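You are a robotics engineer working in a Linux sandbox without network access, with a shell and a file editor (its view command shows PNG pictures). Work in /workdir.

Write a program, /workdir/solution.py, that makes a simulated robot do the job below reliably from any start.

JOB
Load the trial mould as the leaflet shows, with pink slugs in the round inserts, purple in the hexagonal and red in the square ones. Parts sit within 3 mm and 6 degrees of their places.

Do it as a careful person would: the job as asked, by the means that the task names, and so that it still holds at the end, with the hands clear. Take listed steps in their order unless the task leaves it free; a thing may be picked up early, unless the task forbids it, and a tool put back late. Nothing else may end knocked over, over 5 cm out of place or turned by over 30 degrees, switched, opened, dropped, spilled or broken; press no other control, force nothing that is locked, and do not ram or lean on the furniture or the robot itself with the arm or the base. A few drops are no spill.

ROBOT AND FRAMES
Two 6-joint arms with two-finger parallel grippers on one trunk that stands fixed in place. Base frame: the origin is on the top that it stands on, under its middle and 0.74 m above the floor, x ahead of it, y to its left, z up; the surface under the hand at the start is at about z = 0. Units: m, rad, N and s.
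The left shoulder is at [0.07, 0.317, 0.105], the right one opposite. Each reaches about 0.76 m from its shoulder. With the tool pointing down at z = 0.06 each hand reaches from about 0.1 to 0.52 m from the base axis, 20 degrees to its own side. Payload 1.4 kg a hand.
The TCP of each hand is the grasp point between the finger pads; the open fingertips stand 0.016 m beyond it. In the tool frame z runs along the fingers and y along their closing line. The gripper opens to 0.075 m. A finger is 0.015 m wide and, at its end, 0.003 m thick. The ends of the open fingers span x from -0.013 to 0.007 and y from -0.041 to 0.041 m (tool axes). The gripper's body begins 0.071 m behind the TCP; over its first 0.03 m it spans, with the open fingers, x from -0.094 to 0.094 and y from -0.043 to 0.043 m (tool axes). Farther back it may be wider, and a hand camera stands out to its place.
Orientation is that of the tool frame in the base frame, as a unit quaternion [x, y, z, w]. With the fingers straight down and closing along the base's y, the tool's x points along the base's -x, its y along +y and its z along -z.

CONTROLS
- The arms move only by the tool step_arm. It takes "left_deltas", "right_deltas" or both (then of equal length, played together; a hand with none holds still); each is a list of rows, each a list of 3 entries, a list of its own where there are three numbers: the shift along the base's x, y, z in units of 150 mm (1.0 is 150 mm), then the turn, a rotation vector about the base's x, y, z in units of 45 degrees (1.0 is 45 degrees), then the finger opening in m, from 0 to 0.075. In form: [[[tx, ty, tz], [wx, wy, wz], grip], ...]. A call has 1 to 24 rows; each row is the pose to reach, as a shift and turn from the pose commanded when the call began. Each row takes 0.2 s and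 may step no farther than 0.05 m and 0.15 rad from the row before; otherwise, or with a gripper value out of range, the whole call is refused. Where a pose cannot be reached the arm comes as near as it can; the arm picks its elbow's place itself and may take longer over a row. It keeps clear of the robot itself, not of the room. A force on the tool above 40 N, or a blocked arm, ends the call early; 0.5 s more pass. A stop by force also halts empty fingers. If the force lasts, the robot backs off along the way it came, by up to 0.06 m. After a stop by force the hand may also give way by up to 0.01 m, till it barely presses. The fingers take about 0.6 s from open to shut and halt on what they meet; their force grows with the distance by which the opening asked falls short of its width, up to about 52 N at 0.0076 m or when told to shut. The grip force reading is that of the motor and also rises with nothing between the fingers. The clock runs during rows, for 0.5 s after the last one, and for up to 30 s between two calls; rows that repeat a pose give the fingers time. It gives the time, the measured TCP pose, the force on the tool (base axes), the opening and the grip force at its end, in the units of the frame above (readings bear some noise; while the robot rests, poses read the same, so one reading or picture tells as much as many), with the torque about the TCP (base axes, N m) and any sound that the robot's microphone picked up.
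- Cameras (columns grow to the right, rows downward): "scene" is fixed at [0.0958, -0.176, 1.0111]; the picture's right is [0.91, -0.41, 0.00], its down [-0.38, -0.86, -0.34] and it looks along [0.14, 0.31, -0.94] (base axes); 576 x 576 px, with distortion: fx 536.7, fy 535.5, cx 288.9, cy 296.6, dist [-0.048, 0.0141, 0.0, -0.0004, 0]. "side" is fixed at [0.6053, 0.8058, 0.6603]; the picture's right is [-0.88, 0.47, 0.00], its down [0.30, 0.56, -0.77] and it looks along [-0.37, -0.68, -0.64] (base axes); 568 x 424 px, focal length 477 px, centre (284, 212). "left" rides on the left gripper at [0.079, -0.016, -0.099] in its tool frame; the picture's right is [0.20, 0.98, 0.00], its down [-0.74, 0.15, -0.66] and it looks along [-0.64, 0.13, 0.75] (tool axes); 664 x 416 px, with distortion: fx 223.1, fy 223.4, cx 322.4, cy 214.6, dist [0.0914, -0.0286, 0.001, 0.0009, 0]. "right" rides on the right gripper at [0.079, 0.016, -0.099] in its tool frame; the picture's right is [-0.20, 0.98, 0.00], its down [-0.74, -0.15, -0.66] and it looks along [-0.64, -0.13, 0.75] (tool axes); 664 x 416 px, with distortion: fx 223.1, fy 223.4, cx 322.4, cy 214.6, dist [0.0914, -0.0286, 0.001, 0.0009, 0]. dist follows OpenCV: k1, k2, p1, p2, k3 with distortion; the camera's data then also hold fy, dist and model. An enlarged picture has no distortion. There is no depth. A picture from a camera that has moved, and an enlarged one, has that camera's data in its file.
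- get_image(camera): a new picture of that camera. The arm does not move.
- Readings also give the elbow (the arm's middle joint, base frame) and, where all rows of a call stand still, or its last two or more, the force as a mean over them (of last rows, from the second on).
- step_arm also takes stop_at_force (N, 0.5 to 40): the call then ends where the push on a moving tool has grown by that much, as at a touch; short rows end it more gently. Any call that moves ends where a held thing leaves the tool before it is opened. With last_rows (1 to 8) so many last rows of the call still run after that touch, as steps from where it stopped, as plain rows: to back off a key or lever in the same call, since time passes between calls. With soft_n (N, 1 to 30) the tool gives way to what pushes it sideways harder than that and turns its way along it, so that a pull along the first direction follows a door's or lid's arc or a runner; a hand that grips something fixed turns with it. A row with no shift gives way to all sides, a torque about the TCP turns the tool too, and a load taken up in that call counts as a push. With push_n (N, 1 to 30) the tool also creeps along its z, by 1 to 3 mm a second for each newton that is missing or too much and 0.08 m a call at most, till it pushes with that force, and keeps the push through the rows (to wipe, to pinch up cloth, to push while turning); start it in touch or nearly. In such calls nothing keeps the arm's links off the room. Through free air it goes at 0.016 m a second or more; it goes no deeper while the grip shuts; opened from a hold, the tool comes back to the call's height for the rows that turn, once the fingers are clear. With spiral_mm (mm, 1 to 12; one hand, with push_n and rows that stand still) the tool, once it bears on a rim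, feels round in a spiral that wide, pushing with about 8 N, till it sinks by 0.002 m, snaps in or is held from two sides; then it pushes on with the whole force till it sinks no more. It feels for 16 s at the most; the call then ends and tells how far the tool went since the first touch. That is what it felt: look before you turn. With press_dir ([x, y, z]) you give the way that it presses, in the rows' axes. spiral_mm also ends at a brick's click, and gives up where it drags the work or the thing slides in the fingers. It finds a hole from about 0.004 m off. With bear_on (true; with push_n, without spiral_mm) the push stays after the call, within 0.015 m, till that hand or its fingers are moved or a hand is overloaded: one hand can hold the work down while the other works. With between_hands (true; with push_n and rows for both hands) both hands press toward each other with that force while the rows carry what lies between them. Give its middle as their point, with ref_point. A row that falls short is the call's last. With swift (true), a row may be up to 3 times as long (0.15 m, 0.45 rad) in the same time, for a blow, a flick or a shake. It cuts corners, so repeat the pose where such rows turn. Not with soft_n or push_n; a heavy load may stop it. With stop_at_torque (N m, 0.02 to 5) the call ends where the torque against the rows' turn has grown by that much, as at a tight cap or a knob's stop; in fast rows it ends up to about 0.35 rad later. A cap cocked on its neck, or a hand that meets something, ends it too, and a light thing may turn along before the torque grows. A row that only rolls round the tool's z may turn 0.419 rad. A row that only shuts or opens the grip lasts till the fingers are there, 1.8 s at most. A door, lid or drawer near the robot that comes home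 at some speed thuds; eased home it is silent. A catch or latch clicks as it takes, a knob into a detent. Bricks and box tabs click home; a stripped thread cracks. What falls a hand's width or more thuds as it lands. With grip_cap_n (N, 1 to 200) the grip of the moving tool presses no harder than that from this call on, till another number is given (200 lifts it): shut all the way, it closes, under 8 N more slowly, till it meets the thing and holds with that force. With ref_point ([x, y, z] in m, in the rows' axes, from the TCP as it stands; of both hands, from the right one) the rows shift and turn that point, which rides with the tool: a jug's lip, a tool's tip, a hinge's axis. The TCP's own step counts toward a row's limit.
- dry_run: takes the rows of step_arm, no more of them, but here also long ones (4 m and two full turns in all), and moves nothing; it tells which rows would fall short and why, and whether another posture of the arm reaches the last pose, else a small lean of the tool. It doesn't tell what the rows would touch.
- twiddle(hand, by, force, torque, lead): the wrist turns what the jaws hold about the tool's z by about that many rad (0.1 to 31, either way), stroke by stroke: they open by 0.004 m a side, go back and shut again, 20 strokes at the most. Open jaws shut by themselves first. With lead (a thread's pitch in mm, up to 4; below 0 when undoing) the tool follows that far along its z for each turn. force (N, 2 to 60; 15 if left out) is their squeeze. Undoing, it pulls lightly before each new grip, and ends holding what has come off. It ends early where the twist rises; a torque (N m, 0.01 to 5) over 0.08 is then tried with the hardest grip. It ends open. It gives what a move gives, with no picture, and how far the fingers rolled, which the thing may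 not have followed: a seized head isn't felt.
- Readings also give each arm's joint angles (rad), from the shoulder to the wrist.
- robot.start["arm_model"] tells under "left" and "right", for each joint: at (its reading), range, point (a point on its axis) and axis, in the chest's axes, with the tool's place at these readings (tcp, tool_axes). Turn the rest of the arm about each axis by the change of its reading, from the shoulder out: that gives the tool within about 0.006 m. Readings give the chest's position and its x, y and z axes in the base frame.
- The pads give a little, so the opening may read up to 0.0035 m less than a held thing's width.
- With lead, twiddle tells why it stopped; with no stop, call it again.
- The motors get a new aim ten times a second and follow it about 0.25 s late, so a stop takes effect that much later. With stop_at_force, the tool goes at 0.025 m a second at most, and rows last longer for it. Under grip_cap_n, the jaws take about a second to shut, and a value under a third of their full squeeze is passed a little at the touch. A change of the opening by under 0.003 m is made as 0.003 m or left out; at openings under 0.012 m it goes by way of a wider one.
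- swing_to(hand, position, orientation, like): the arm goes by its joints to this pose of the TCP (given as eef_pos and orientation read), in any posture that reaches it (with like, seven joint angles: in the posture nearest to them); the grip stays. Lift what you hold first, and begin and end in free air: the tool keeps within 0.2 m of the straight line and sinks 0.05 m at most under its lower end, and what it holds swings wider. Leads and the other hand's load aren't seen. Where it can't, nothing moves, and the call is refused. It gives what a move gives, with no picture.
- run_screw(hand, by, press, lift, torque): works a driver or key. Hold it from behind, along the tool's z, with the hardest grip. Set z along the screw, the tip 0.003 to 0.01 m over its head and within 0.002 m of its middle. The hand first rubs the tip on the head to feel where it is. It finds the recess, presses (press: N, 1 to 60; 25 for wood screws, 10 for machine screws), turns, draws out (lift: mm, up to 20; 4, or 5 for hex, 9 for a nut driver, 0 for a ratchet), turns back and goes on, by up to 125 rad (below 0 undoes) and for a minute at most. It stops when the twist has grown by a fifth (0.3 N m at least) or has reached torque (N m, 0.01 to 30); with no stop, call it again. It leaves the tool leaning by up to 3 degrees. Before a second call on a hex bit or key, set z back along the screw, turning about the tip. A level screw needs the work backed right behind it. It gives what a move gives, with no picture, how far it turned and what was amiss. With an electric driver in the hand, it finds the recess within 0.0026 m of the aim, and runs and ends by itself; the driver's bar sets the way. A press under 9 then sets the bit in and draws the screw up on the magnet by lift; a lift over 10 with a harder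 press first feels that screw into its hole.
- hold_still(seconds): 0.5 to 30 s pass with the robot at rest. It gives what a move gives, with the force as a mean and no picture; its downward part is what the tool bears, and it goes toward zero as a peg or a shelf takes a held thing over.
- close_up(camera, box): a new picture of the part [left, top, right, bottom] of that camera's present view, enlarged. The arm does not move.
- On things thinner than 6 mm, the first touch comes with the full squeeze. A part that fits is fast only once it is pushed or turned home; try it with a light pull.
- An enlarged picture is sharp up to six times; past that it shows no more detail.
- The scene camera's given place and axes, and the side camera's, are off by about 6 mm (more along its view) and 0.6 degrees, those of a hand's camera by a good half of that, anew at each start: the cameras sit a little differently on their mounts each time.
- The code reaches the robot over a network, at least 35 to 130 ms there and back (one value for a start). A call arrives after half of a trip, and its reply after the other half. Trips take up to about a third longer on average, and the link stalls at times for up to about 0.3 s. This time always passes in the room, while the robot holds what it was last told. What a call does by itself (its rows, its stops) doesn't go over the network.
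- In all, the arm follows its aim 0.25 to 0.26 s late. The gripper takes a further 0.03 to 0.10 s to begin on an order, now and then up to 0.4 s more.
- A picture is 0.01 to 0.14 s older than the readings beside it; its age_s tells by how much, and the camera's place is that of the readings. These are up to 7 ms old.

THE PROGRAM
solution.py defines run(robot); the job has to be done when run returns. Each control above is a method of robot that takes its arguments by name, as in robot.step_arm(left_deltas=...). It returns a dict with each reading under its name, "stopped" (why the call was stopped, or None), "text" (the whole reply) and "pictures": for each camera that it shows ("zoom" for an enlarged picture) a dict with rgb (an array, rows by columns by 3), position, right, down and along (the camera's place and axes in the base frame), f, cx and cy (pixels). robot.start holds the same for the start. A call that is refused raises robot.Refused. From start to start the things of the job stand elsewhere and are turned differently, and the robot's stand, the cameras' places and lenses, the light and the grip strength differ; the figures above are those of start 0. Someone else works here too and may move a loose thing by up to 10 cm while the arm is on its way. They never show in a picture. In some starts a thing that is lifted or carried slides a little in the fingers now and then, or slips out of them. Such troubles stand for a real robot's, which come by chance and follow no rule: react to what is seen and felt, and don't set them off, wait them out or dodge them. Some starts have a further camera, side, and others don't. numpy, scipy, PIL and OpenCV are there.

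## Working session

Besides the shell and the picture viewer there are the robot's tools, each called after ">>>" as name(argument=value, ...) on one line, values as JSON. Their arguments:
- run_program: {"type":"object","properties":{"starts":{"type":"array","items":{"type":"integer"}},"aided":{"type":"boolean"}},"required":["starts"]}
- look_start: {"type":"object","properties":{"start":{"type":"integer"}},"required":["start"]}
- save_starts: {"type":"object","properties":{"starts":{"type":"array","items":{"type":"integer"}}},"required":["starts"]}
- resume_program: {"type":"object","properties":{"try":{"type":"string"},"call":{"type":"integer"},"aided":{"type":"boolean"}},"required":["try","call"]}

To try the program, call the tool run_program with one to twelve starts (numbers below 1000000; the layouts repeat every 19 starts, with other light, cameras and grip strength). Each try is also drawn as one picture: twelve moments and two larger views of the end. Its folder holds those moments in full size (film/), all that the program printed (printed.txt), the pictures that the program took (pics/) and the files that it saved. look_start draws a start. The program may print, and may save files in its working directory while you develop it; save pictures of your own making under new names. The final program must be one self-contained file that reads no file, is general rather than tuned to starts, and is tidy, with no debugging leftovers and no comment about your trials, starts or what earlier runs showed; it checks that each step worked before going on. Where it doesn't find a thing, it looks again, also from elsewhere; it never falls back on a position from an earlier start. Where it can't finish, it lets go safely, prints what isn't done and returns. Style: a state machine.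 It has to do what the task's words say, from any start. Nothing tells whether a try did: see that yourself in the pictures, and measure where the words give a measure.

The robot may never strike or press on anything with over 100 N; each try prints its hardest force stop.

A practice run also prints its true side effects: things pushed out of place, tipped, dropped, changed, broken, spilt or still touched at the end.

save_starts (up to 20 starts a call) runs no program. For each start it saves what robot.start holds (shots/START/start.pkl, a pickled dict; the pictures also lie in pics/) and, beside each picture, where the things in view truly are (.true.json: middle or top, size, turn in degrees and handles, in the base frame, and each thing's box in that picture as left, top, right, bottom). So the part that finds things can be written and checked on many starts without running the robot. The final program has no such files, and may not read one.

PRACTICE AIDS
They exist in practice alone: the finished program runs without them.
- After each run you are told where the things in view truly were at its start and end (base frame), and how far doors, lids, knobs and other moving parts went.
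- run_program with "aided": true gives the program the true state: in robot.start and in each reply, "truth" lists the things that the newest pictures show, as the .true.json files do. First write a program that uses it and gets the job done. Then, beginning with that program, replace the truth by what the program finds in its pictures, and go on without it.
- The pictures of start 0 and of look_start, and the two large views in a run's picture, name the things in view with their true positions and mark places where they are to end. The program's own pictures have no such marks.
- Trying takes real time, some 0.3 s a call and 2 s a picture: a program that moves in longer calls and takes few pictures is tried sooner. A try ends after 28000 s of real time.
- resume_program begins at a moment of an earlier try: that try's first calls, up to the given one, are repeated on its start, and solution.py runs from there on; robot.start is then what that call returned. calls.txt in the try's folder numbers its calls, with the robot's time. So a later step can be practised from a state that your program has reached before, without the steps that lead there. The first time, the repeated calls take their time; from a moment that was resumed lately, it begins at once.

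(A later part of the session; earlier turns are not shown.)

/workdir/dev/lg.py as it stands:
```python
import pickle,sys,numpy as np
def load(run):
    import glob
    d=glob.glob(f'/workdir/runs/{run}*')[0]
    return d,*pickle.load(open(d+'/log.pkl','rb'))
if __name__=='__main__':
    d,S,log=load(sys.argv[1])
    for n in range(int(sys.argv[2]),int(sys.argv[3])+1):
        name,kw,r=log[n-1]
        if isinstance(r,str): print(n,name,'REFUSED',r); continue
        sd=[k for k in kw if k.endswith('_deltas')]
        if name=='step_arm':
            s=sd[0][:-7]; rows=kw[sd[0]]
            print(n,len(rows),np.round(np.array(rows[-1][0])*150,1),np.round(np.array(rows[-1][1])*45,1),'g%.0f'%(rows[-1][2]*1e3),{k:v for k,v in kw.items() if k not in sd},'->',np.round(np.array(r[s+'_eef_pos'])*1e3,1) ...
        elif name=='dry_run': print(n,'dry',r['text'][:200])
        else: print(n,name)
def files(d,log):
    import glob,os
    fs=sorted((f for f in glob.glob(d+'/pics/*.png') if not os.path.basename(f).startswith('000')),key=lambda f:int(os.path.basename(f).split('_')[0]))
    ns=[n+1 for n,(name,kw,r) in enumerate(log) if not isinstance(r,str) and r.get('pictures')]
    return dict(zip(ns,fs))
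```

>>> run_program(starts=[515,1105,1129,1097,1154,1190,1109,1087,1145,1029,311,1076])

```text
start 515: the program ran to its end; ended at 875 s after 742 calls; force stops 0; side effects: none; picture: runs/041_start515/film.png
truly, at the start (base frame, m): mould base middle [0.224, -0.355, 0.014], turned -94.0 degrees; round insert middle [0.211, -0.136, 0.014], turned -92.0 degrees; silicone slug middle [0.16, -0.642, 0.015], turned -96.0 degrees; hexagonal insert middle [0.169, -0.016, 0.014], turned -53.0 degrees; round insert middle [0.29, -0.044, 0.014], turned -113.0 degrees; silicone slug middle [0.215, -0.593, 0.015], turned -96.0 degrees; silicone slug middle [0.171, -0.534, 0.015], turned -96.0 degrees; square insert middle [0.274, -0.109, 0.014], turned -103.0 degrees; silicone slug middle [0.21, -0.647, 0.015], turned -96.0 degrees; square insert middle [0.147, -0.134, 0.014], turned -74.0 degrees; silicone slug middle [0.166, -0.588, 0.015], turned -96.0 degrees; guide pin middle [0.38, -0.139, 0.041], turned -68.0 degrees; hexagonal insert middle [0.27, -0.212, 0.014], turned -108.0 degrees; guide pin middle [0.397, -0.183, 0.041], turned -68.0 degrees; guide pin middle [0.415, -0.228, 0.041], turned -68.0 degrees; guide pin middle [0.433, -0.273, 0.041], turned -68.0 degrees
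truly, at the end (base frame, m): mould base middle [0.224, -0.355, 0.014], turned -94.0 degrees; silicone slug middle [0.256, -0.307, 0.041], turned -27.0 degrees; hexagonal insert middle [0.251, -0.358, 0.028], turned -154.0 degrees; silicone slug middle [0.25, -0.357, 0.041], turned -56.0 degrees; silicone slug middle [0.196, -0.353, 0.041], turned -83.0 degrees; square insert middle [0.248, -0.408, 0.028], turned 176.0 degrees; silicone slug middle [0.247, -0.407, 0.041], turned -57.0 degrees; square insert middle [0.192, -0.404, 0.028], turned 86.0 degrees; silicone slug middle [0.191, -0.404, 0.041], turned -101.0 degrees; guide pin middle [0.167, -0.438, 0.041], turned 176.0 degrees; hexagonal insert middle [0.196, -0.354, 0.028], turned 146.0 degrees; guide pin middle [0.18, -0.266, 0.041], turned -108.0 degrees; guide pin middle [0.267, -0.445, 0.041], turned -123.0 degrees; guide pin middle [0.28, -0.273, 0.041], turned -57.0 degrees; silicone slug middle [0.198, -0.304, 0.041], turned -73.0 degrees; top plate middle [0.223, -0.356, 0.07], turned -94.0 degrees
742 calls, 1811 s, 2 remarks
295 ! CARRY: the round insert has left the fingers
694 ! PICK: the thermometer has left the fingers

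start 1105: the program ran to its end; ended at 910 s after 740 calls; force stops 0; side effects: none; picture: runs/041_start1105/film.png
truly, at the start (base frame, m): mould base middle [0.213, -0.347, 0.014], turned -77.0 degrees; round insert middle [0.113, -0.199, 0.014], turned -78.0 degrees; silicone slug middle [0.158, -0.634, 0.015], turned -101.0 degrees; hexagonal insert middle [0.12, -0.056, 0.014], turned -76.0 degrees; round insert middle [0.182, -0.124, 0.014], turned -128.0 degrees; silicone slug middle [0.217, -0.591, 0.015], turned -101.0 degrees; silicone slug middle [0.179, -0.528, 0.015], turned -101.0 degrees; square insert middle [0.339, -0.115, 0.014], turned -56.0 degrees; silicone slug middle [0.207, -0.644, 0.015], turned -101.0 degrees; square insert middle [0.25, -0.107, 0.014], turned -123.0 degrees; silicone slug middle [0.168, -0.581, 0.015], turned -101.0 degrees; guide pin middle [0.448, -0.028, 0.041], turned -100.0 degrees; hexagonal insert middle [0.32, -0.201, 0.014], turned -94.0 degrees; guide pin middle [0.439, -0.075, 0.041], turned -100.0 degrees; guide pin middle [0.431, -0.123, 0.041], turned -100.0 degrees; guide pin middle [0.422, -0.17, 0.041], turned -100.0 degrees
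truly, at the end (base frame, m): mould base middle [0.213, -0.347, 0.014], turned -77.0 degrees; round insert middle [0.175, -0.305, 0.028], turned -141.0 degrees; silicone slug middle [0.23, -0.292, 0.041], turned -56.0 degrees; hexagonal insert middle [0.186, -0.354, 0.028], turned 103.0 degrees; round insert middle [0.229, -0.292, 0.028], turned 151.0 degrees; silicone slug middle [0.24, -0.341, 0.041], turned -60.0 degrees; silicone slug middle [0.185, -0.354, 0.041], turned -106.0 degrees; square insert middle [0.252, -0.389, 0.028], turned -77.0 degrees; silicone slug middle [0.252, -0.39, 0.041], turned -91.0 degrees; square insert middle [0.197, -0.403, 0.028], turned 103.0 degrees; silicone slug middle [0.197, -0.404, 0.041], turned -103.0 degrees; guide pin middle [0.242, -0.252, 0.041], turned -136.0 degrees; hexagonal insert middle [0.241, -0.341, 0.028], turned -77.0 degrees; guide pin middle [0.282, -0.419, 0.041], turned -84.0 degrees; guide pin middle [0.185, -0.442, 0.041], turned -134.0 degrees; guide pin middle [0.145, -0.275, 0.041], turned -159.0 degrees
740 calls, 1929 s, 12 remarks
176 ! PICK: the square insert is not where it was
344 ! PICK: the arm stopped: the pose is out of reach
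345 ! RECOVER: the arm stopped: the pose is out of reach
346 ! RECOVER: the arm stopped: the pose is out of reach
352 ! RECOVER: the arm stopped: the pose is out of reach
353 ! RECOVER: the arm stopped: the pose is out of reach
354 ! RECOVER: the arm stopped: the pose is out of reach

start 1129: the program ran to its end; ended at 755 s after 652 calls; force stops 0; side effects: none; picture: runs/041_start1129/film.png
truly, at the start (base frame, m): mould base middle [0.238, 0.362, 0.014], turned -93.0 degrees; round insert middle [0.259, 0.567, 0.014], turned -78.0 degrees; silicone slug middle [0.12, 0.041, 0.015], turned -83.0 degrees; hexagonal insert middle [0.075, 0.637, 0.014], turned -42.0 degrees; round insert middle [0.289, 0.689, 0.014], turned -79.0 degrees; silicone slug middle [0.163, 0.1, 0.015], turned -83.0 degrees; silicone slug middle [0.107, 0.148, 0.015], turned -83.0 degrees; square insert middle [0.148, 0.499, 0.014], turned -87.0 degrees; silicone slug middle [0.17, 0.047, 0.015], turned -83.0 degrees; square insert middle [0.072, 0.495, 0.014], turned -122.0 degrees; silicone slug middle [0.113, 0.094, 0.015], turned -83.0 degrees; guide pin middle [0.448, 0.631, 0.041], turned -101.0 degrees; hexagonal insert middle [0.295, 0.512, 0.014], turned -102.0 degrees; guide pin middle [0.439, 0.584, 0.041], turned -101.0 degrees; guide pin middle [0.43, 0.537, 0.041], turned -101.0 degrees; guide pin middle [0.421, 0.49, 0.041], turned -101.0 degrees
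truly, at the end (base frame, m): mould base middle [0.238, 0.362, 0.014], turned -93.0 degrees; round insert middle [0.213, 0.413, 0.028], turned -96.0 degrees; silicone slug middle [0.269, 0.41, 0.041], turned 18.0 degrees; hexagonal insert middle [0.266, 0.36, 0.028], turned -153.0 degrees; round insert middle [0.268, 0.41, 0.028], turned -107.0 degrees; silicone slug middle [0.265, 0.359, 0.041], turned -13.0 degrees; silicone slug middle [0.21, 0.363, 0.041], turned -1.0 degrees; square insert middle [0.263, 0.31, 0.028], turned 177.0 degrees; silicone slug middle [0.263, 0.31, 0.041], turned -26.0 degrees; silicone slug middle [0.206, 0.313, 0.041], turned 34.0 degrees; guide pin middle [0.283, 0.273, 0.041], turned -92.0 degrees; hexagonal insert middle [0.21, 0.364, 0.028], turned -93.0 degrees; guide pin middle [0.293, 0.444, 0.041], turned -117.0 degrees; guide pin middle [0.193, 0.45, 0.041], turned -88.0 degrees; guide pin middle [0.183, 0.279, 0.041], turned -99.0 degrees; silicone slug middle [0.213, 0.413, 0.041], turned -11.0 degrees
652 calls, 1661 s, 1 remarks
430 ! PICK: the purple slug is not where it was

start 1097: the program ran to its end; ended at 785 s after 648 calls; force stops 0; side effects: none; picture: runs/041_start1097/film.png
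truly, at the start (base frame, m): mould base middle [0.223, -0.366, 0.014], turned -88.0 degrees; round insert middle [0.211, -0.229, 0.014], turned -114.0 degrees; silicone slug middle [0.231, -0.656, 0.015], turned -67.0 degrees; hexagonal insert middle [0.324, -0.177, 0.014], turned -91.0 degrees; round insert middle [0.339, -0.041, 0.014], turned -79.0 degrees; silicone slug middle [0.256, -0.586, 0.015], turned -67.0 degrees; silicone slug middle [0.189, -0.556, 0.015], turned -67.0 degrees; square insert middle [0.149, -0.164, 0.014], turned -100.0 degrees; silicone slug middle [0.277, -0.636, 0.015], turned -67.0 degrees; square insert middle [0.233, -0.115, 0.014], turned -74.0 degrees; silicone slug middle [0.21, -0.606, 0.015], turned -67.0 degrees; guide pin middle [0.406, -0.019, 0.041], turned -84.0 degrees; hexagonal insert middle [0.217, -0.168, 0.014], turned -96.0 degrees; guide pin middle [0.411, -0.067, 0.041], turned -84.0 degrees; guide pin middle [0.415, -0.114, 0.041], turned -84.0 degrees; guide pin middle [0.42, -0.162, 0.041], turned -84.0 degrees
truly, at the end (base frame, m): mould base middle [0.223, -0.366, 0.014], turned -88.0 degrees; round insert middle [0.194, -0.317, 0.028], turned -157.0 degrees; silicone slug middle [0.251, -0.316, 0.041], turned -10.0 degrees; hexagonal insert middle [0.251, -0.366, 0.028], turned -89.0 degrees; round insert middle [0.25, -0.316, 0.028], turned -146.0 degrees; silicone slug middle [0.251, -0.365, 0.041], turned -37.0 degrees; silicone slug middle [0.195, -0.368, 0.041], turned -51.0 degrees; silicone slug middle [0.252, -0.416, 0.041], turned -55.0 degrees; square insert middle [0.253, -0.416, 0.028], turned -88.0 degrees; silicone slug middle [0.197, -0.418, 0.041], turned -66.0 degrees; guide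 pin middle [0.271, -0.279, 0.041], turned 176.0 degrees; hexagonal insert middle [0.195, -0.368, 0.028], turned 152.0 degrees; guide pin middle [0.275, -0.451, 0.041], turned 146.0 degrees; guide pin middle [0.175, -0.454, 0.041], turned -107.0 degrees; guide pin middle [0.171, -0.282, 0.041], turned -53.0 degrees; silicone slug middle [0.194, -0.318, 0.041], turned -51.0 degrees
648 calls, 1657 s, 0 remarks

start 1154: the program ran to its end; ended at 782 s after 566 calls; force stops 0; side effects: none; picture: runs/041_start1154/film.png
truly, at the start (base frame, m): mould base middle [0.223, -0.366, 0.014], turned -88.0 degrees; round insert middle [0.211, -0.229, 0.014], turned -114.0 degrees; silicone slug middle [0.231, -0.656, 0.015], turned -67.0 degrees; hexagonal insert middle [0.324, -0.177, 0.014], turned -91.0 degrees; round insert middle [0.339, -0.041, 0.014], turned -79.0 degrees; silicone slug middle [0.256, -0.586, 0.015], turned -67.0 degrees; silicone slug middle [0.189, -0.556, 0.015], turned -67.0 degrees; square insert middle [0.149, -0.164, 0.014], turned -100.0 degrees; silicone slug middle [0.277, -0.636, 0.015], turned -67.0 degrees; square insert middle [0.233, -0.115, 0.014], turned -74.0 degrees; silicone slug middle [0.21, -0.606, 0.015], turned -67.0 degrees; guide pin middle [0.406, -0.019, 0.041], turned -84.0 degrees; hexagonal insert middle [0.217, -0.168, 0.014], turned -96.0 degrees; guide pin middle [0.411, -0.067, 0.041], turned -84.0 degrees; guide pin middle [0.415, -0.114, 0.041], turned -84.0 degrees; guide pin middle [0.42, -0.162, 0.041], turned -84.0 degrees
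truly, at the end (base frame, m): mould base middle [0.223, -0.366, 0.014], turned -88.0 degrees; round insert middle [0.194, -0.317, 0.028], turned -146.0 degrees; silicone slug middle [0.25, -0.315, 0.041], turned -22.0 degrees; hexagonal insert middle [0.251, -0.366, 0.028], turned -88.0 degrees; round insert middle [0.25, -0.316, 0.028], turned -129.0 degrees; silicone slug middle [0.252, -0.366, 0.041], turned -36.0 degrees; silicone slug middle [0.195, -0.368, 0.041], turned -50.0 degrees; square insert middle [0.197, -0.417, 0.028], turned 91.0 degrees; silicone slug middle [0.197, -0.418, 0.041], turned -75.0 degrees; square insert middle [0.253, -0.415, 0.028], turned -89.0 degrees; silicone slug middle [0.253, -0.416, 0.041], turned -37.0 degrees; guide pin middle [0.271, -0.279, 0.041], turned -96.0 degrees; hexagonal insert middle [0.195, -0.367, 0.028], turned 152.0 degrees; guide pin middle [0.275, -0.451, 0.041], turned -96.0 degrees; guide pin middle [0.176, -0.454, 0.041], turned -111.0 degrees; guide pin middle [0.171, -0.282, 0.041], turned -54.0 degrees
566 calls, 1684 s, 1 remarks
188 ! PICK: the square insert is not where it was

start 1190: the program ran to its end; ended at 695 s after 558 calls; force stops 0; side effects: none; picture: runs/041_start1190/film.png
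truly, at the start (base frame, m): mould base middle [0.228, -0.36, 0.014], turned -96.0 degrees; round insert middle [0.164, -0.194, 0.014], turned -72.0 degrees; silicone slug middle [0.175, -0.654, 0.015], turned -96.0 degrees; hexagonal insert middle [0.182, -0.099, 0.014], turned -56.0 degrees; round insert middle [0.272, -0.068, 0.014], turned -77.0 degrees; silicone slug middle [0.231, -0.606, 0.015], turned -96.0 degrees; silicone slug middle [0.187, -0.546, 0.015], turned -96.0 degrees; square insert middle [0.291, -0.125, 0.014], turned -95.0 degrees; silicone slug middle [0.224, -0.659, 0.015], turned -96.0 degrees; square insert middle [0.081, -0.151, 0.014], turned -127.0 degrees; silicone slug middle [0.181, -0.6, 0.015], turned -96.0 degrees; guide pin middle [0.435, -0.017, 0.041], turned -102.0 degrees; hexagonal insert middle [0.356, -0.292, 0.014], turned -63.0 degrees; guide pin middle [0.425, -0.064, 0.041], turned -102.0 degrees; guide pin middle [0.414, -0.111, 0.041], turned -102.0 degrees; guide pin middle [0.404, -0.158, 0.041], turned -102.0 degrees
truly, at the end (base frame, m): mould base middle [0.228, -0.36, 0.014], turned -96.0 degrees; round insert middle [0.206, -0.308, 0.028], turned -116.0 degrees; silicone slug middle [0.261, -0.314, 0.041], turned -28.0 degrees; hexagonal insert middle [0.2, -0.358, 0.028], turned -156.0 degrees; round insert middle [0.261, -0.314, 0.028], turned -121.0 degrees; silicone slug middle [0.255, -0.363, 0.041], turned -58.0 degrees; silicone slug middle [0.199, -0.358, 0.041], turned -92.0 degrees; square insert middle [0.251, -0.413, 0.028], turned -96.0 degrees; silicone slug middle [0.251, -0.413, 0.041], turned -73.0 degrees; square insert middle [0.195, -0.407, 0.028], turned 84.0 degrees; silicone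 slug middle [0.195, -0.408, 0.041], turned -90.0 degrees; guide pin middle [0.268, -0.451, 0.041], turned -175.0 degrees; hexagonal insert middle [0.256, -0.363, 0.028], turned -96.0 degrees; guide pin middle [0.287, -0.28, 0.041], turned -126.0 degrees; guide pin middle [0.169, -0.44, 0.041], turned 145.0 degrees; guide pin middle [0.187, -0.269, 0.041], turned -144.0 degrees
558 calls, 1508 s, 0 remarks

start 1109: the program ran to its end; ended at 856 s after 715 calls; force stops 0; side effects: none; picture: runs/041_start1109/film.png
truly, at the start (base frame, m): mould base middle [0.281, -0.307, 0.014], turned -83.0 degrees; round insert middle [0.163, -0.257, 0.014], turned -80.0 degrees; silicone slug middle [0.191, -0.585, 0.015], turned -107.0 degrees; hexagonal insert middle [0.13, -0.049, 0.014], turned -47.0 degrees; round insert middle [0.453, 0.01, 0.014], turned -104.0 degrees; silicone slug middle [0.254, -0.548, 0.015], turned -107.0 degrees; silicone slug middle [0.222, -0.482, 0.015], turned -107.0 degrees; square insert middle [0.365, -0.069, 0.014], turned -50.0 degrees; silicone slug middle [0.239, -0.599, 0.015], turned -107.0 degrees; square insert middle [0.195, -0.075, 0.014], turned -117.0 degrees; silicone slug middle [0.206, -0.533, 0.015], turned -107.0 degrees; guide pin middle [0.467, -0.096, 0.041], turned -93.0 degrees; hexagonal insert middle [0.269, -0.12, 0.014], turned -119.0 degrees; guide pin middle [0.464, -0.144, 0.041], turned -93.0 degrees; guide pin middle [0.462, -0.192, 0.041], turned -93.0 degrees; guide pin middle [0.459, -0.24, 0.041], turned -93.0 degrees
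truly, at the end (base frame, m): mould base middle [0.281, -0.307, 0.014], turned -83.0 degrees; round insert middle [0.247, -0.261, 0.028], turned -45.0 degrees; silicone slug middle [0.304, -0.255, 0.041], turned -40.0 degrees; hexagonal insert middle [0.253, -0.31, 0.028], turned -144.0 degrees; round insert middle [0.303, -0.254, 0.028], turned -141.0 degrees; square insert middle [0.315, -0.353, 0.028], turned -83.0 degrees; square insert middle [0.258, -0.36, 0.028], turned -173.0 degrees; guide pin middle [0.32, -0.215, 0.041], turned -106.0 degrees; hexagonal insert middle [0.308, -0.304, 0.028], turned -143.0 degrees; guide pin middle [0.34, -0.386, 0.041], turned -63.0 degrees; guide pin middle [0.241, -0.398, 0.041], turned -58.0 degrees; guide pin middle [0.221, -0.227, 0.041], turned -105.0 degrees; top plate middle [0.28, -0.306, 0.07], turned -83.0 degrees; dial thermometer middle [0.28, -0.307, 0.084], turned -118.0 degrees; raw silicone box middle [0.675, 0.2, 0.08], turned -88.0 degrees; pin block middle [0.461, -0.196, 0.014], turned -93.0 degrees
715 calls, 1903 s, 1 remarks
221 ! PICK: the square insert is not where it was

start 1087: the program ran to its end; ended at 884 s after 734 calls; force stops 0; side effects: none; picture: runs/041_start1087/film.png
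truly, at the start (base frame, m): mould base middle [0.246, -0.359, 0.014], turned -89.0 degrees; round insert middle [0.2, -0.196, 0.014], turned -66.0 degrees; silicone slug middle [0.189, -0.66, 0.015], turned -78.0 degrees; hexagonal insert middle [0.099, -0.116, 0.014], turned -47.0 degrees; round insert middle [0.273, -0.054, 0.014], turned -87.0 degrees; silicone slug middle [0.227, -0.597, 0.015], turned -78.0 degrees; silicone slug middle [0.166, -0.555, 0.015], turned -78.0 degrees; square insert middle [0.253, -0.118, 0.014], turned -95.0 degrees; silicone slug middle [0.238, -0.65, 0.015], turned -78.0 degrees; square insert middle [0.141, -0.209, 0.014], turned -75.0 degrees; silicone slug middle [0.178, -0.608, 0.015], turned -78.0 degrees; guide pin middle [0.381, -0.106, 0.041], turned -70.0 degrees; hexagonal insert middle [0.295, -0.178, 0.014], turned -94.0 degrees; guide pin middle [0.397, -0.151, 0.041], turned -70.0 degrees; guide pin middle [0.414, -0.196, 0.041], turned -70.0 degrees; guide pin middle [0.43, -0.241, 0.041], turned -70.0 degrees
truly, at the end (base frame, m): mould base middle [0.246, -0.359, 0.014], turned -89.0 degrees; round insert middle [0.218, -0.309, 0.028], turned -96.0 degrees; silicone slug middle [0.274, -0.309, 0.041], turned -16.0 degrees; hexagonal insert middle [0.218, -0.359, 0.028], turned -149.0 degrees; round insert middle [0.274, -0.308, 0.028], turned -134.0 degrees; silicone slug middle [0.274, -0.358, 0.041], turned -35.0 degrees; silicone slug middle [0.218, -0.359, 0.041], turned -50.0 degrees; square insert middle [0.275, -0.408, 0.028], turned -89.0 degrees; silicone slug middle [0.274, -0.408, 0.041], turned -50.0 degrees; square insert middle [0.219, -0.409, 0.028], turned -179.0 degrees; silicone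 slug middle [0.219, -0.41, 0.041], turned -36.0 degrees; guide pin middle [0.297, -0.444, 0.041], turned -132.0 degrees; hexagonal insert middle [0.274, -0.359, 0.028], turned -89.0 degrees; guide pin middle [0.195, -0.273, 0.041], turned -120.0 degrees; guide pin middle [0.197, -0.445, 0.041], turned -148.0 degrees; guide pin middle [0.296, -0.272, 0.041], turned -69.0 degrees
734 calls, 1923 s, 2 remarks
275 ! CARRY: the hexagonal insert has left the fingers
653 ! PICK: the lid has left the fingers

start 1145: the program ran to its end; ended at 791 s after 663 calls; force stops 0; side effects: none; picture: runs/041_start1145/film.png
truly, at the start (base frame, m): mould base middle [0.217, -0.353, 0.014], turned -107.0 degrees; round insert middle [0.199, -0.19, 0.014], turned -103.0 degrees; silicone slug middle [0.137, -0.665, 0.015], turned -111.0 degrees; hexagonal insert middle [0.191, -0.051, 0.014], turned -46.0 degrees; round insert middle [0.267, -0.055, 0.014], turned -85.0 degrees; silicone slug middle [0.203, -0.633, 0.015], turned -111.0 degrees; silicone slug middle [0.176, -0.564, 0.015], turned -111.0 degrees; square insert middle [0.282, -0.133, 0.014], turned -79.0 degrees; silicone slug middle [0.184, -0.683, 0.015], turned -111.0 degrees; square insert middle [0.109, -0.163, 0.014], turned -82.0 degrees; silicone slug middle [0.156, -0.615, 0.015], turned -111.0 degrees; guide pin middle [0.453, -0.171, 0.041], turned -106.0 degrees; hexagonal insert middle [0.278, -0.19, 0.014], turned -83.0 degrees; guide pin middle [0.439, -0.217, 0.041], turned -106.0 degrees; guide pin middle [0.425, -0.263, 0.041], turned -106.0 degrees; guide pin middle [0.412, -0.309, 0.041], turned -106.0 degrees
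truly, at the end (base frame, m): mould base middle [0.217, -0.353, 0.014], turned -107.0 degrees; round insert middle [0.204, -0.297, 0.028], turned -150.0 degrees; silicone slug middle [0.258, -0.313, 0.041], turned -35.0 degrees; hexagonal insert middle [0.244, -0.36, 0.028], turned -107.0 degrees; round insert middle [0.258, -0.313, 0.028], turned -146.0 degrees; silicone slug middle [0.244, -0.36, 0.041], turned -58.0 degrees; silicone slug middle [0.19, -0.344, 0.041], turned -95.0 degrees; square insert middle [0.229, -0.409, 0.028], turned -107.0 degrees; silicone slug middle [0.228, -0.408, 0.041], turned -85.0 degrees; square insert middle [0.176, -0.393, 0.028], turned -107.0 degrees; silicone slug middle [0.175, -0.393, 0.041], turned -115.0 degrees; guide pin middle [0.29, -0.285, 0.041], turned -121.0 degrees; hexagonal insert middle [0.19, -0.345, 0.028], turned -167.0 degrees; guide pin middle [0.239, -0.449, 0.041], turned -154.0 degrees; guide pin middle [0.194, -0.255, 0.041], turned -137.0 degrees; guide pin middle [0.144, -0.42, 0.041], turned 163.0 degrees
663 calls, 1816 s, 1 remarks
208 ! PICK: the hexagonal insert is not where it was

start 1029: the program ran to its end; ended at 2330 s after 1206 calls; force stops 0; side effects: none; picture: runs/041_start1029/film.png
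truly, at the start (base frame, m): mould base middle [0.213, -0.347, 0.014], turned -77.0 degrees; round insert middle [0.113, -0.199, 0.014], turned -78.0 degrees; silicone slug middle [0.158, -0.634, 0.015], turned -101.0 degrees; hexagonal insert middle [0.12, -0.056, 0.014], turned -76.0 degrees; round insert middle [0.182, -0.124, 0.014], turned -128.0 degrees; silicone slug middle [0.217, -0.591, 0.015], turned -101.0 degrees; silicone slug middle [0.179, -0.528, 0.015], turned -101.0 degrees; square insert middle [0.339, -0.115, 0.014], turned -56.0 degrees; silicone slug middle [0.207, -0.644, 0.015], turned -101.0 degrees; square insert middle [0.25, -0.107, 0.014], turned -123.0 degrees; silicone slug middle [0.168, -0.581, 0.015], turned -101.0 degrees; guide pin middle [0.448, -0.028, 0.041], turned -100.0 degrees; hexagonal insert middle [0.32, -0.201, 0.014], turned -94.0 degrees; guide pin middle [0.439, -0.075, 0.041], turned -100.0 degrees; guide pin middle [0.431, -0.123, 0.041], turned -100.0 degrees; guide pin middle [0.422, -0.17, 0.041], turned -100.0 degrees
truly, at the end (base frame, m): mould base middle [0.213, -0.347, 0.014], turned -77.0 degrees; round insert middle [0.175, -0.305, 0.028], turned -136.0 degrees; silicone slug middle [0.229, -0.293, 0.041], turned -44.0 degrees; hexagonal insert middle [0.187, -0.354, 0.028], turned -137.0 degrees; round insert middle [0.229, -0.292, 0.028], turned 167.0 degrees; silicone slug middle [0.24, -0.341, 0.041], turned -61.0 degrees; silicone slug middle [0.185, -0.354, 0.041], turned -102.0 degrees; square insert middle [0.253, -0.39, 0.028], turned -77.0 degrees; silicone slug middle [0.252, -0.39, 0.041], turned -48.0 degrees; square insert middle [0.197, -0.403, 0.028], turned 103.0 degrees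; silicone slug middle [0.198, -0.403, 0.041], turned -78.0 degrees; guide pin middle [0.282, -0.419, 0.041], turned -166.0 degrees; hexagonal insert middle [0.241, -0.341, 0.028], turned -137.0 degrees; guide pin middle [0.185, -0.443, 0.041], turned 178.0 degrees; guide pin middle [0.242, -0.252, 0.041], turned -123.0 degrees; guide pin middle [0.145, -0.275, 0.041], turned 106.0 degrees
1206 calls, 4126 s, 4 remarks
299 ! PICK: the hexagonal insert has left the fingers
386 ! PICK: the hexagonal insert is not where it was
645 ! CHECK: the hexagonal insert is not in its place
831 ! PICK: the hand does not come to rest over the round insert

start 311: the program ran to its end; ended at 842 s after 689 calls; force stops 0; side effects: none; picture: runs/041_start311/film.png
truly, at the start (base frame, m): mould base middle [0.281, -0.307, 0.014], turned -83.0 degrees; round insert middle [0.163, -0.257, 0.014], turned -80.0 degrees; silicone slug middle [0.191, -0.585, 0.015], turned -107.0 degrees; hexagonal insert middle [0.13, -0.049, 0.014], turned -47.0 degrees; round insert middle [0.453, 0.01, 0.014], turned -104.0 degrees; silicone slug middle [0.254, -0.548, 0.015], turned -107.0 degrees; silicone slug middle [0.222, -0.482, 0.015], turned -107.0 degrees; square insert middle [0.365, -0.069, 0.014], turned -50.0 degrees; silicone slug middle [0.239, -0.599, 0.015], turned -107.0 degrees; square insert middle [0.195, -0.075, 0.014], turned -117.0 degrees; silicone slug middle [0.206, -0.533, 0.015], turned -107.0 degrees; guide pin middle [0.467, -0.096, 0.041], turned -93.0 degrees; hexagonal insert middle [0.269, -0.12, 0.014], turned -119.0 degrees; guide pin middle [0.464, -0.144, 0.041], turned -93.0 degrees; guide pin middle [0.462, -0.192, 0.041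], turned -93.0 degrees; guide pin middle [0.459, -0.24, 0.041], turned -93.0 degrees
truly, at the end (base frame, m): mould base middle [0.281, -0.307, 0.014], turned -83.0 degrees; round insert middle [0.247, -0.26, 0.028], turned -57.0 degrees; silicone slug middle [0.303, -0.255, 0.041], turned -41.0 degrees; hexagonal insert middle [0.253, -0.31, 0.028], turned -143.0 degrees; round insert middle [0.303, -0.254, 0.028], turned -129.0 degrees; silicone slug middle [0.309, -0.303, 0.041], turned -57.0 degrees; square insert middle [0.314, -0.353, 0.028], turned -83.0 degrees; silicone slug middle [0.314, -0.354, 0.041], turned -53.0 degrees; square insert middle [0.259, -0.36, 0.028], turned -173.0 degrees; silicone slug middle [0.258, -0.36, 0.041], turned -54.0 degrees; guide pin middle [0.321, -0.216, 0.041], turned -120.0 degrees; hexagonal insert middle [0.309, -0.304, 0.028], turned -143.0 degrees; guide pin middle [0.34, -0.387, 0.041], turned -146.0 degrees; guide pin middle [0.241, -0.398, 0.041], turned -144.0 degrees; guide pin middle [0.221, -0.227, 0.041], turned -84.0 degrees; top plate middle [0.28, -0.307, 0.07], turned -83.0 degrees
689 calls, 1860 s, 1 remarks
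220 ! PICK: the square insert has left the fingers

start 1076: the program ran to its end; ended at 802 s after 661 calls; force stops 0; side effects: none; picture: runs/041_start1076/film.png
truly, at the start (base frame, m): mould base middle [0.228, -0.36, 0.014], turned -96.0 degrees; round insert middle [0.164, -0.194, 0.014], turned -72.0 degrees; silicone slug middle [0.175, -0.654, 0.015], turned -96.0 degrees; hexagonal insert middle [0.182, -0.099, 0.014], turned -56.0 degrees; round insert middle [0.272, -0.068, 0.014], turned -77.0 degrees; silicone slug middle [0.231, -0.606, 0.015], turned -96.0 degrees; silicone slug middle [0.187, -0.546, 0.015], turned -96.0 degrees; square insert middle [0.291, -0.125, 0.014], turned -95.0 degrees; silicone slug middle [0.224, -0.659, 0.015], turned -96.0 degrees; square insert middle [0.081, -0.151, 0.014], turned -127.0 degrees; silicone slug middle [0.181, -0.6, 0.015], turned -96.0 degrees; guide pin middle [0.435, -0.017, 0.041], turned -102.0 degrees; hexagonal insert middle [0.356, -0.292, 0.014], turned -63.0 degrees; guide pin middle [0.425, -0.064, 0.041], turned -102.0 degrees; guide pin middle [0.414, -0.111, 0.041], turned -102.0 degrees; guide pin middle [0.404, -0.158, 0.041], turned -102.0 degrees
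truly, at the end (base frame, m): mould base middle [0.228, -0.36, 0.014], turned -96.0 degrees; round insert middle [0.206, -0.308, 0.028], turned -117.0 degrees; silicone slug middle [0.261, -0.314, 0.041], turned -29.0 degrees; hexagonal insert middle [0.2, -0.358, 0.028], turned -157.0 degrees; round insert middle [0.261, -0.314, 0.028], turned -132.0 degrees; silicone slug middle [0.255, -0.363, 0.041], turned -57.0 degrees; silicone slug middle [0.201, -0.359, 0.041], turned -86.0 degrees; square insert middle [0.25, -0.413, 0.028], turned -96.0 degrees; silicone slug middle [0.25, -0.414, 0.041], turned -58.0 degrees; square insert middle [0.195, -0.407, 0.028], turned 173.0 degrees; silicone slug middle [0.194, -0.408, 0.041], turned -100.0 degrees; guide pin middle [0.287, -0.281, 0.041], turned -135.0 degrees; hexagonal insert middle [0.256, -0.364, 0.028], turned -96.0 degrees; guide pin middle [0.268, -0.451, 0.041], turned 144.0 degrees; guide pin middle [0.169, -0.44, 0.041], turned 84.0 degrees; guide pin middle [0.188, -0.269, 0.041], turned -139.0 degrees
661 calls, 1825 s, 0 remarks
```

```bash
cd /workdir && ls && wc -l dev/src/* && python dev/lg.py 041_start1105 330 362
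```

```text
cases
dev
pics
runs
shots
solution.py
start0
  103 dev/src/a_geom.py
  136 dev/src/c_shapes.py
  138 dev/src/d_parts.py
  228 dev/src/e_view.py
  119 dev/src/f_kin.py
  112 dev/src/g_hand.py
  291 dev/src/h_bench.py
  169 dev/src/i_plan.py
  574 dev/src/j_loader.py
 1870 total
330 1 [ 1.2 -0.1 -0.3] [ 0.1 -0.1 -0.2] g0 {} -> [ 226.8 -289.8   60.6] [-1.6, -0.7, -1.5] 0.0316 
331 1 [ 0.6 -0.3  0.6] [ 0.  -0.3 -0.2] g0 {} -> [ 227.8 -289.1   61.4] [1.8, -0.7, -0.7] 0.0316 
332 6 [ -0.3  -1.  -17.7] [0.1 0.2 0.1] g0 {'stop_at_force': 8} -> [ 226.9 -290.    44.3] [0.9, 0.4, -0.2] 0.0316 
333 2 [0 0 0] [0 0 0] g41 {} -> [ 227.8 -290.2   44.3] [-1.7, 0.9, -0.1] 0.0405 
334 5 [-0.2  0.3 59.2] [-0.  0. -0.] g41 {} -> [ 228.7 -290.1  102.9] [-2.2, 0.3, -2.0] 0.0405 
335 close_up
336 dry every row is in reach
337 dry every row is in reach
338 10 [-114.8   86.8    4.2] [ 2.9 20.9 47.2] g46 {} -> [ 115.7 -204.   107.1] [1.3, 0.3, 0.9] 0.0456 
339 close_up
340 11 [ -5.1  -0.9 -50.9] [0.4 0.5 0.2] g46 {'stop_at_force': 25} -> [ 110.3 -205.    56.2] [0.3, -0.9, 1.2] 0.0456 
341 close_up
342 8 [  0.5   0.5 -21.5] [ 0.   0.1 -1.3] g46 {'stop_at_force': 8} -> [ 110.  -204.8   35. ] [0.2, 1.2, 0.8] 0.0456 
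343 2 [0 0 0] [0 0 0] g0 {'grip_cap_n': 25} -> [ 109.6 -204.6   35. ] [-0.6, -1.9, 0.1] 0.0316 
344 7 [-0.1 -0.1 88.3] [ 0.  0. -0.] g0 {} -> [ 110.6 -203.    43.6] [0.7, -0.3, -3.4] 0.0316 
345 7 [ 0.4  0.3 97.3] [ 5.6 -6.1 -0. ] g0 {} -> [ 110.8 -203.2   44.2] [0.1, -0.8, -3.6] 0.0316 
346 7 [ 0.4  0.3 96.7] [ 5.6 -6.1 -0. ] g0 {} -> [ 110.9 -203.1   44.2] [1.0, -0.4, -3.1] 0.0316 
347 7 [ 0.4  0.3 96.7] [ 5.5 -6.  -0. ] g0 {} -> [ 110.9 -203.1   44.2] [0.6, 1.0, -3.8] 0.0316 
348 7 [ 0.4  0.3 96.7] [ 5.5 -6.  -0. ] g0 {} -> [ 110.9 -203.1   44.3] [0.5, -0.2, -3.0] 0.0316 
349 7 [ 0.4  0.3 96.6] [ 5.5 -6.  -0. ] g0 {} -> [ 110.9 -203.1   44.3] [0.6, -0.4, -2.0] 0.0316 
350 7 [ 0.4  0.3 96.6] [ 5.5 -6.  -0. ] g0 {} -> [ 111.  -203.    44.3] [0.9, -0.7, -2.4] 0.0316 
351 7 [ 0.4  0.3 96.6] [ 5.5 -6.  -0. ] g0 {} -> [ 111.  -203.    44.3] [0.4, 0.4, -1.8] 0.0316 
352 7 [ 0.4  0.3 96.6] [ 5.5 -6.  -0. ] g0 {} -> [ 111.  -203.    44.4] [0.0, -0.6, -3.1] 0.0316 
353 7 [ 0.4  0.3 96.5] [ 5.5 -6.  -0. ] g0 {} -> [ 111.  -203.    44.4] [0.8, -0.6, -2.5] 0.0316 
354 7 [ 0.4  0.3 96.5] [ 5.5 -6.  -0. ] g0 {} -> [ 111.1 -202.8   49.6] [0.5, -0.2, -2.8] 0.0316 
355 7 [ 0.4  0.3 91.4] [ 5.5 -6.  -0. ] g0 {} -> [ 111.1 -202.6  141.8] [0.4, 0.2, -4.0] 0.0316 
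356 dry every row is in reach
357 14 [ 140.7 -151.6   -0.8] [ -3.    0.6 -33.5] g0 {} -> [ 250.7 -354.2  141.7] [-3.0, 1.4, -2.9] 0.0316 
358 get_image
359 close_up
360 close_up
361 close_up
362 close_up
```

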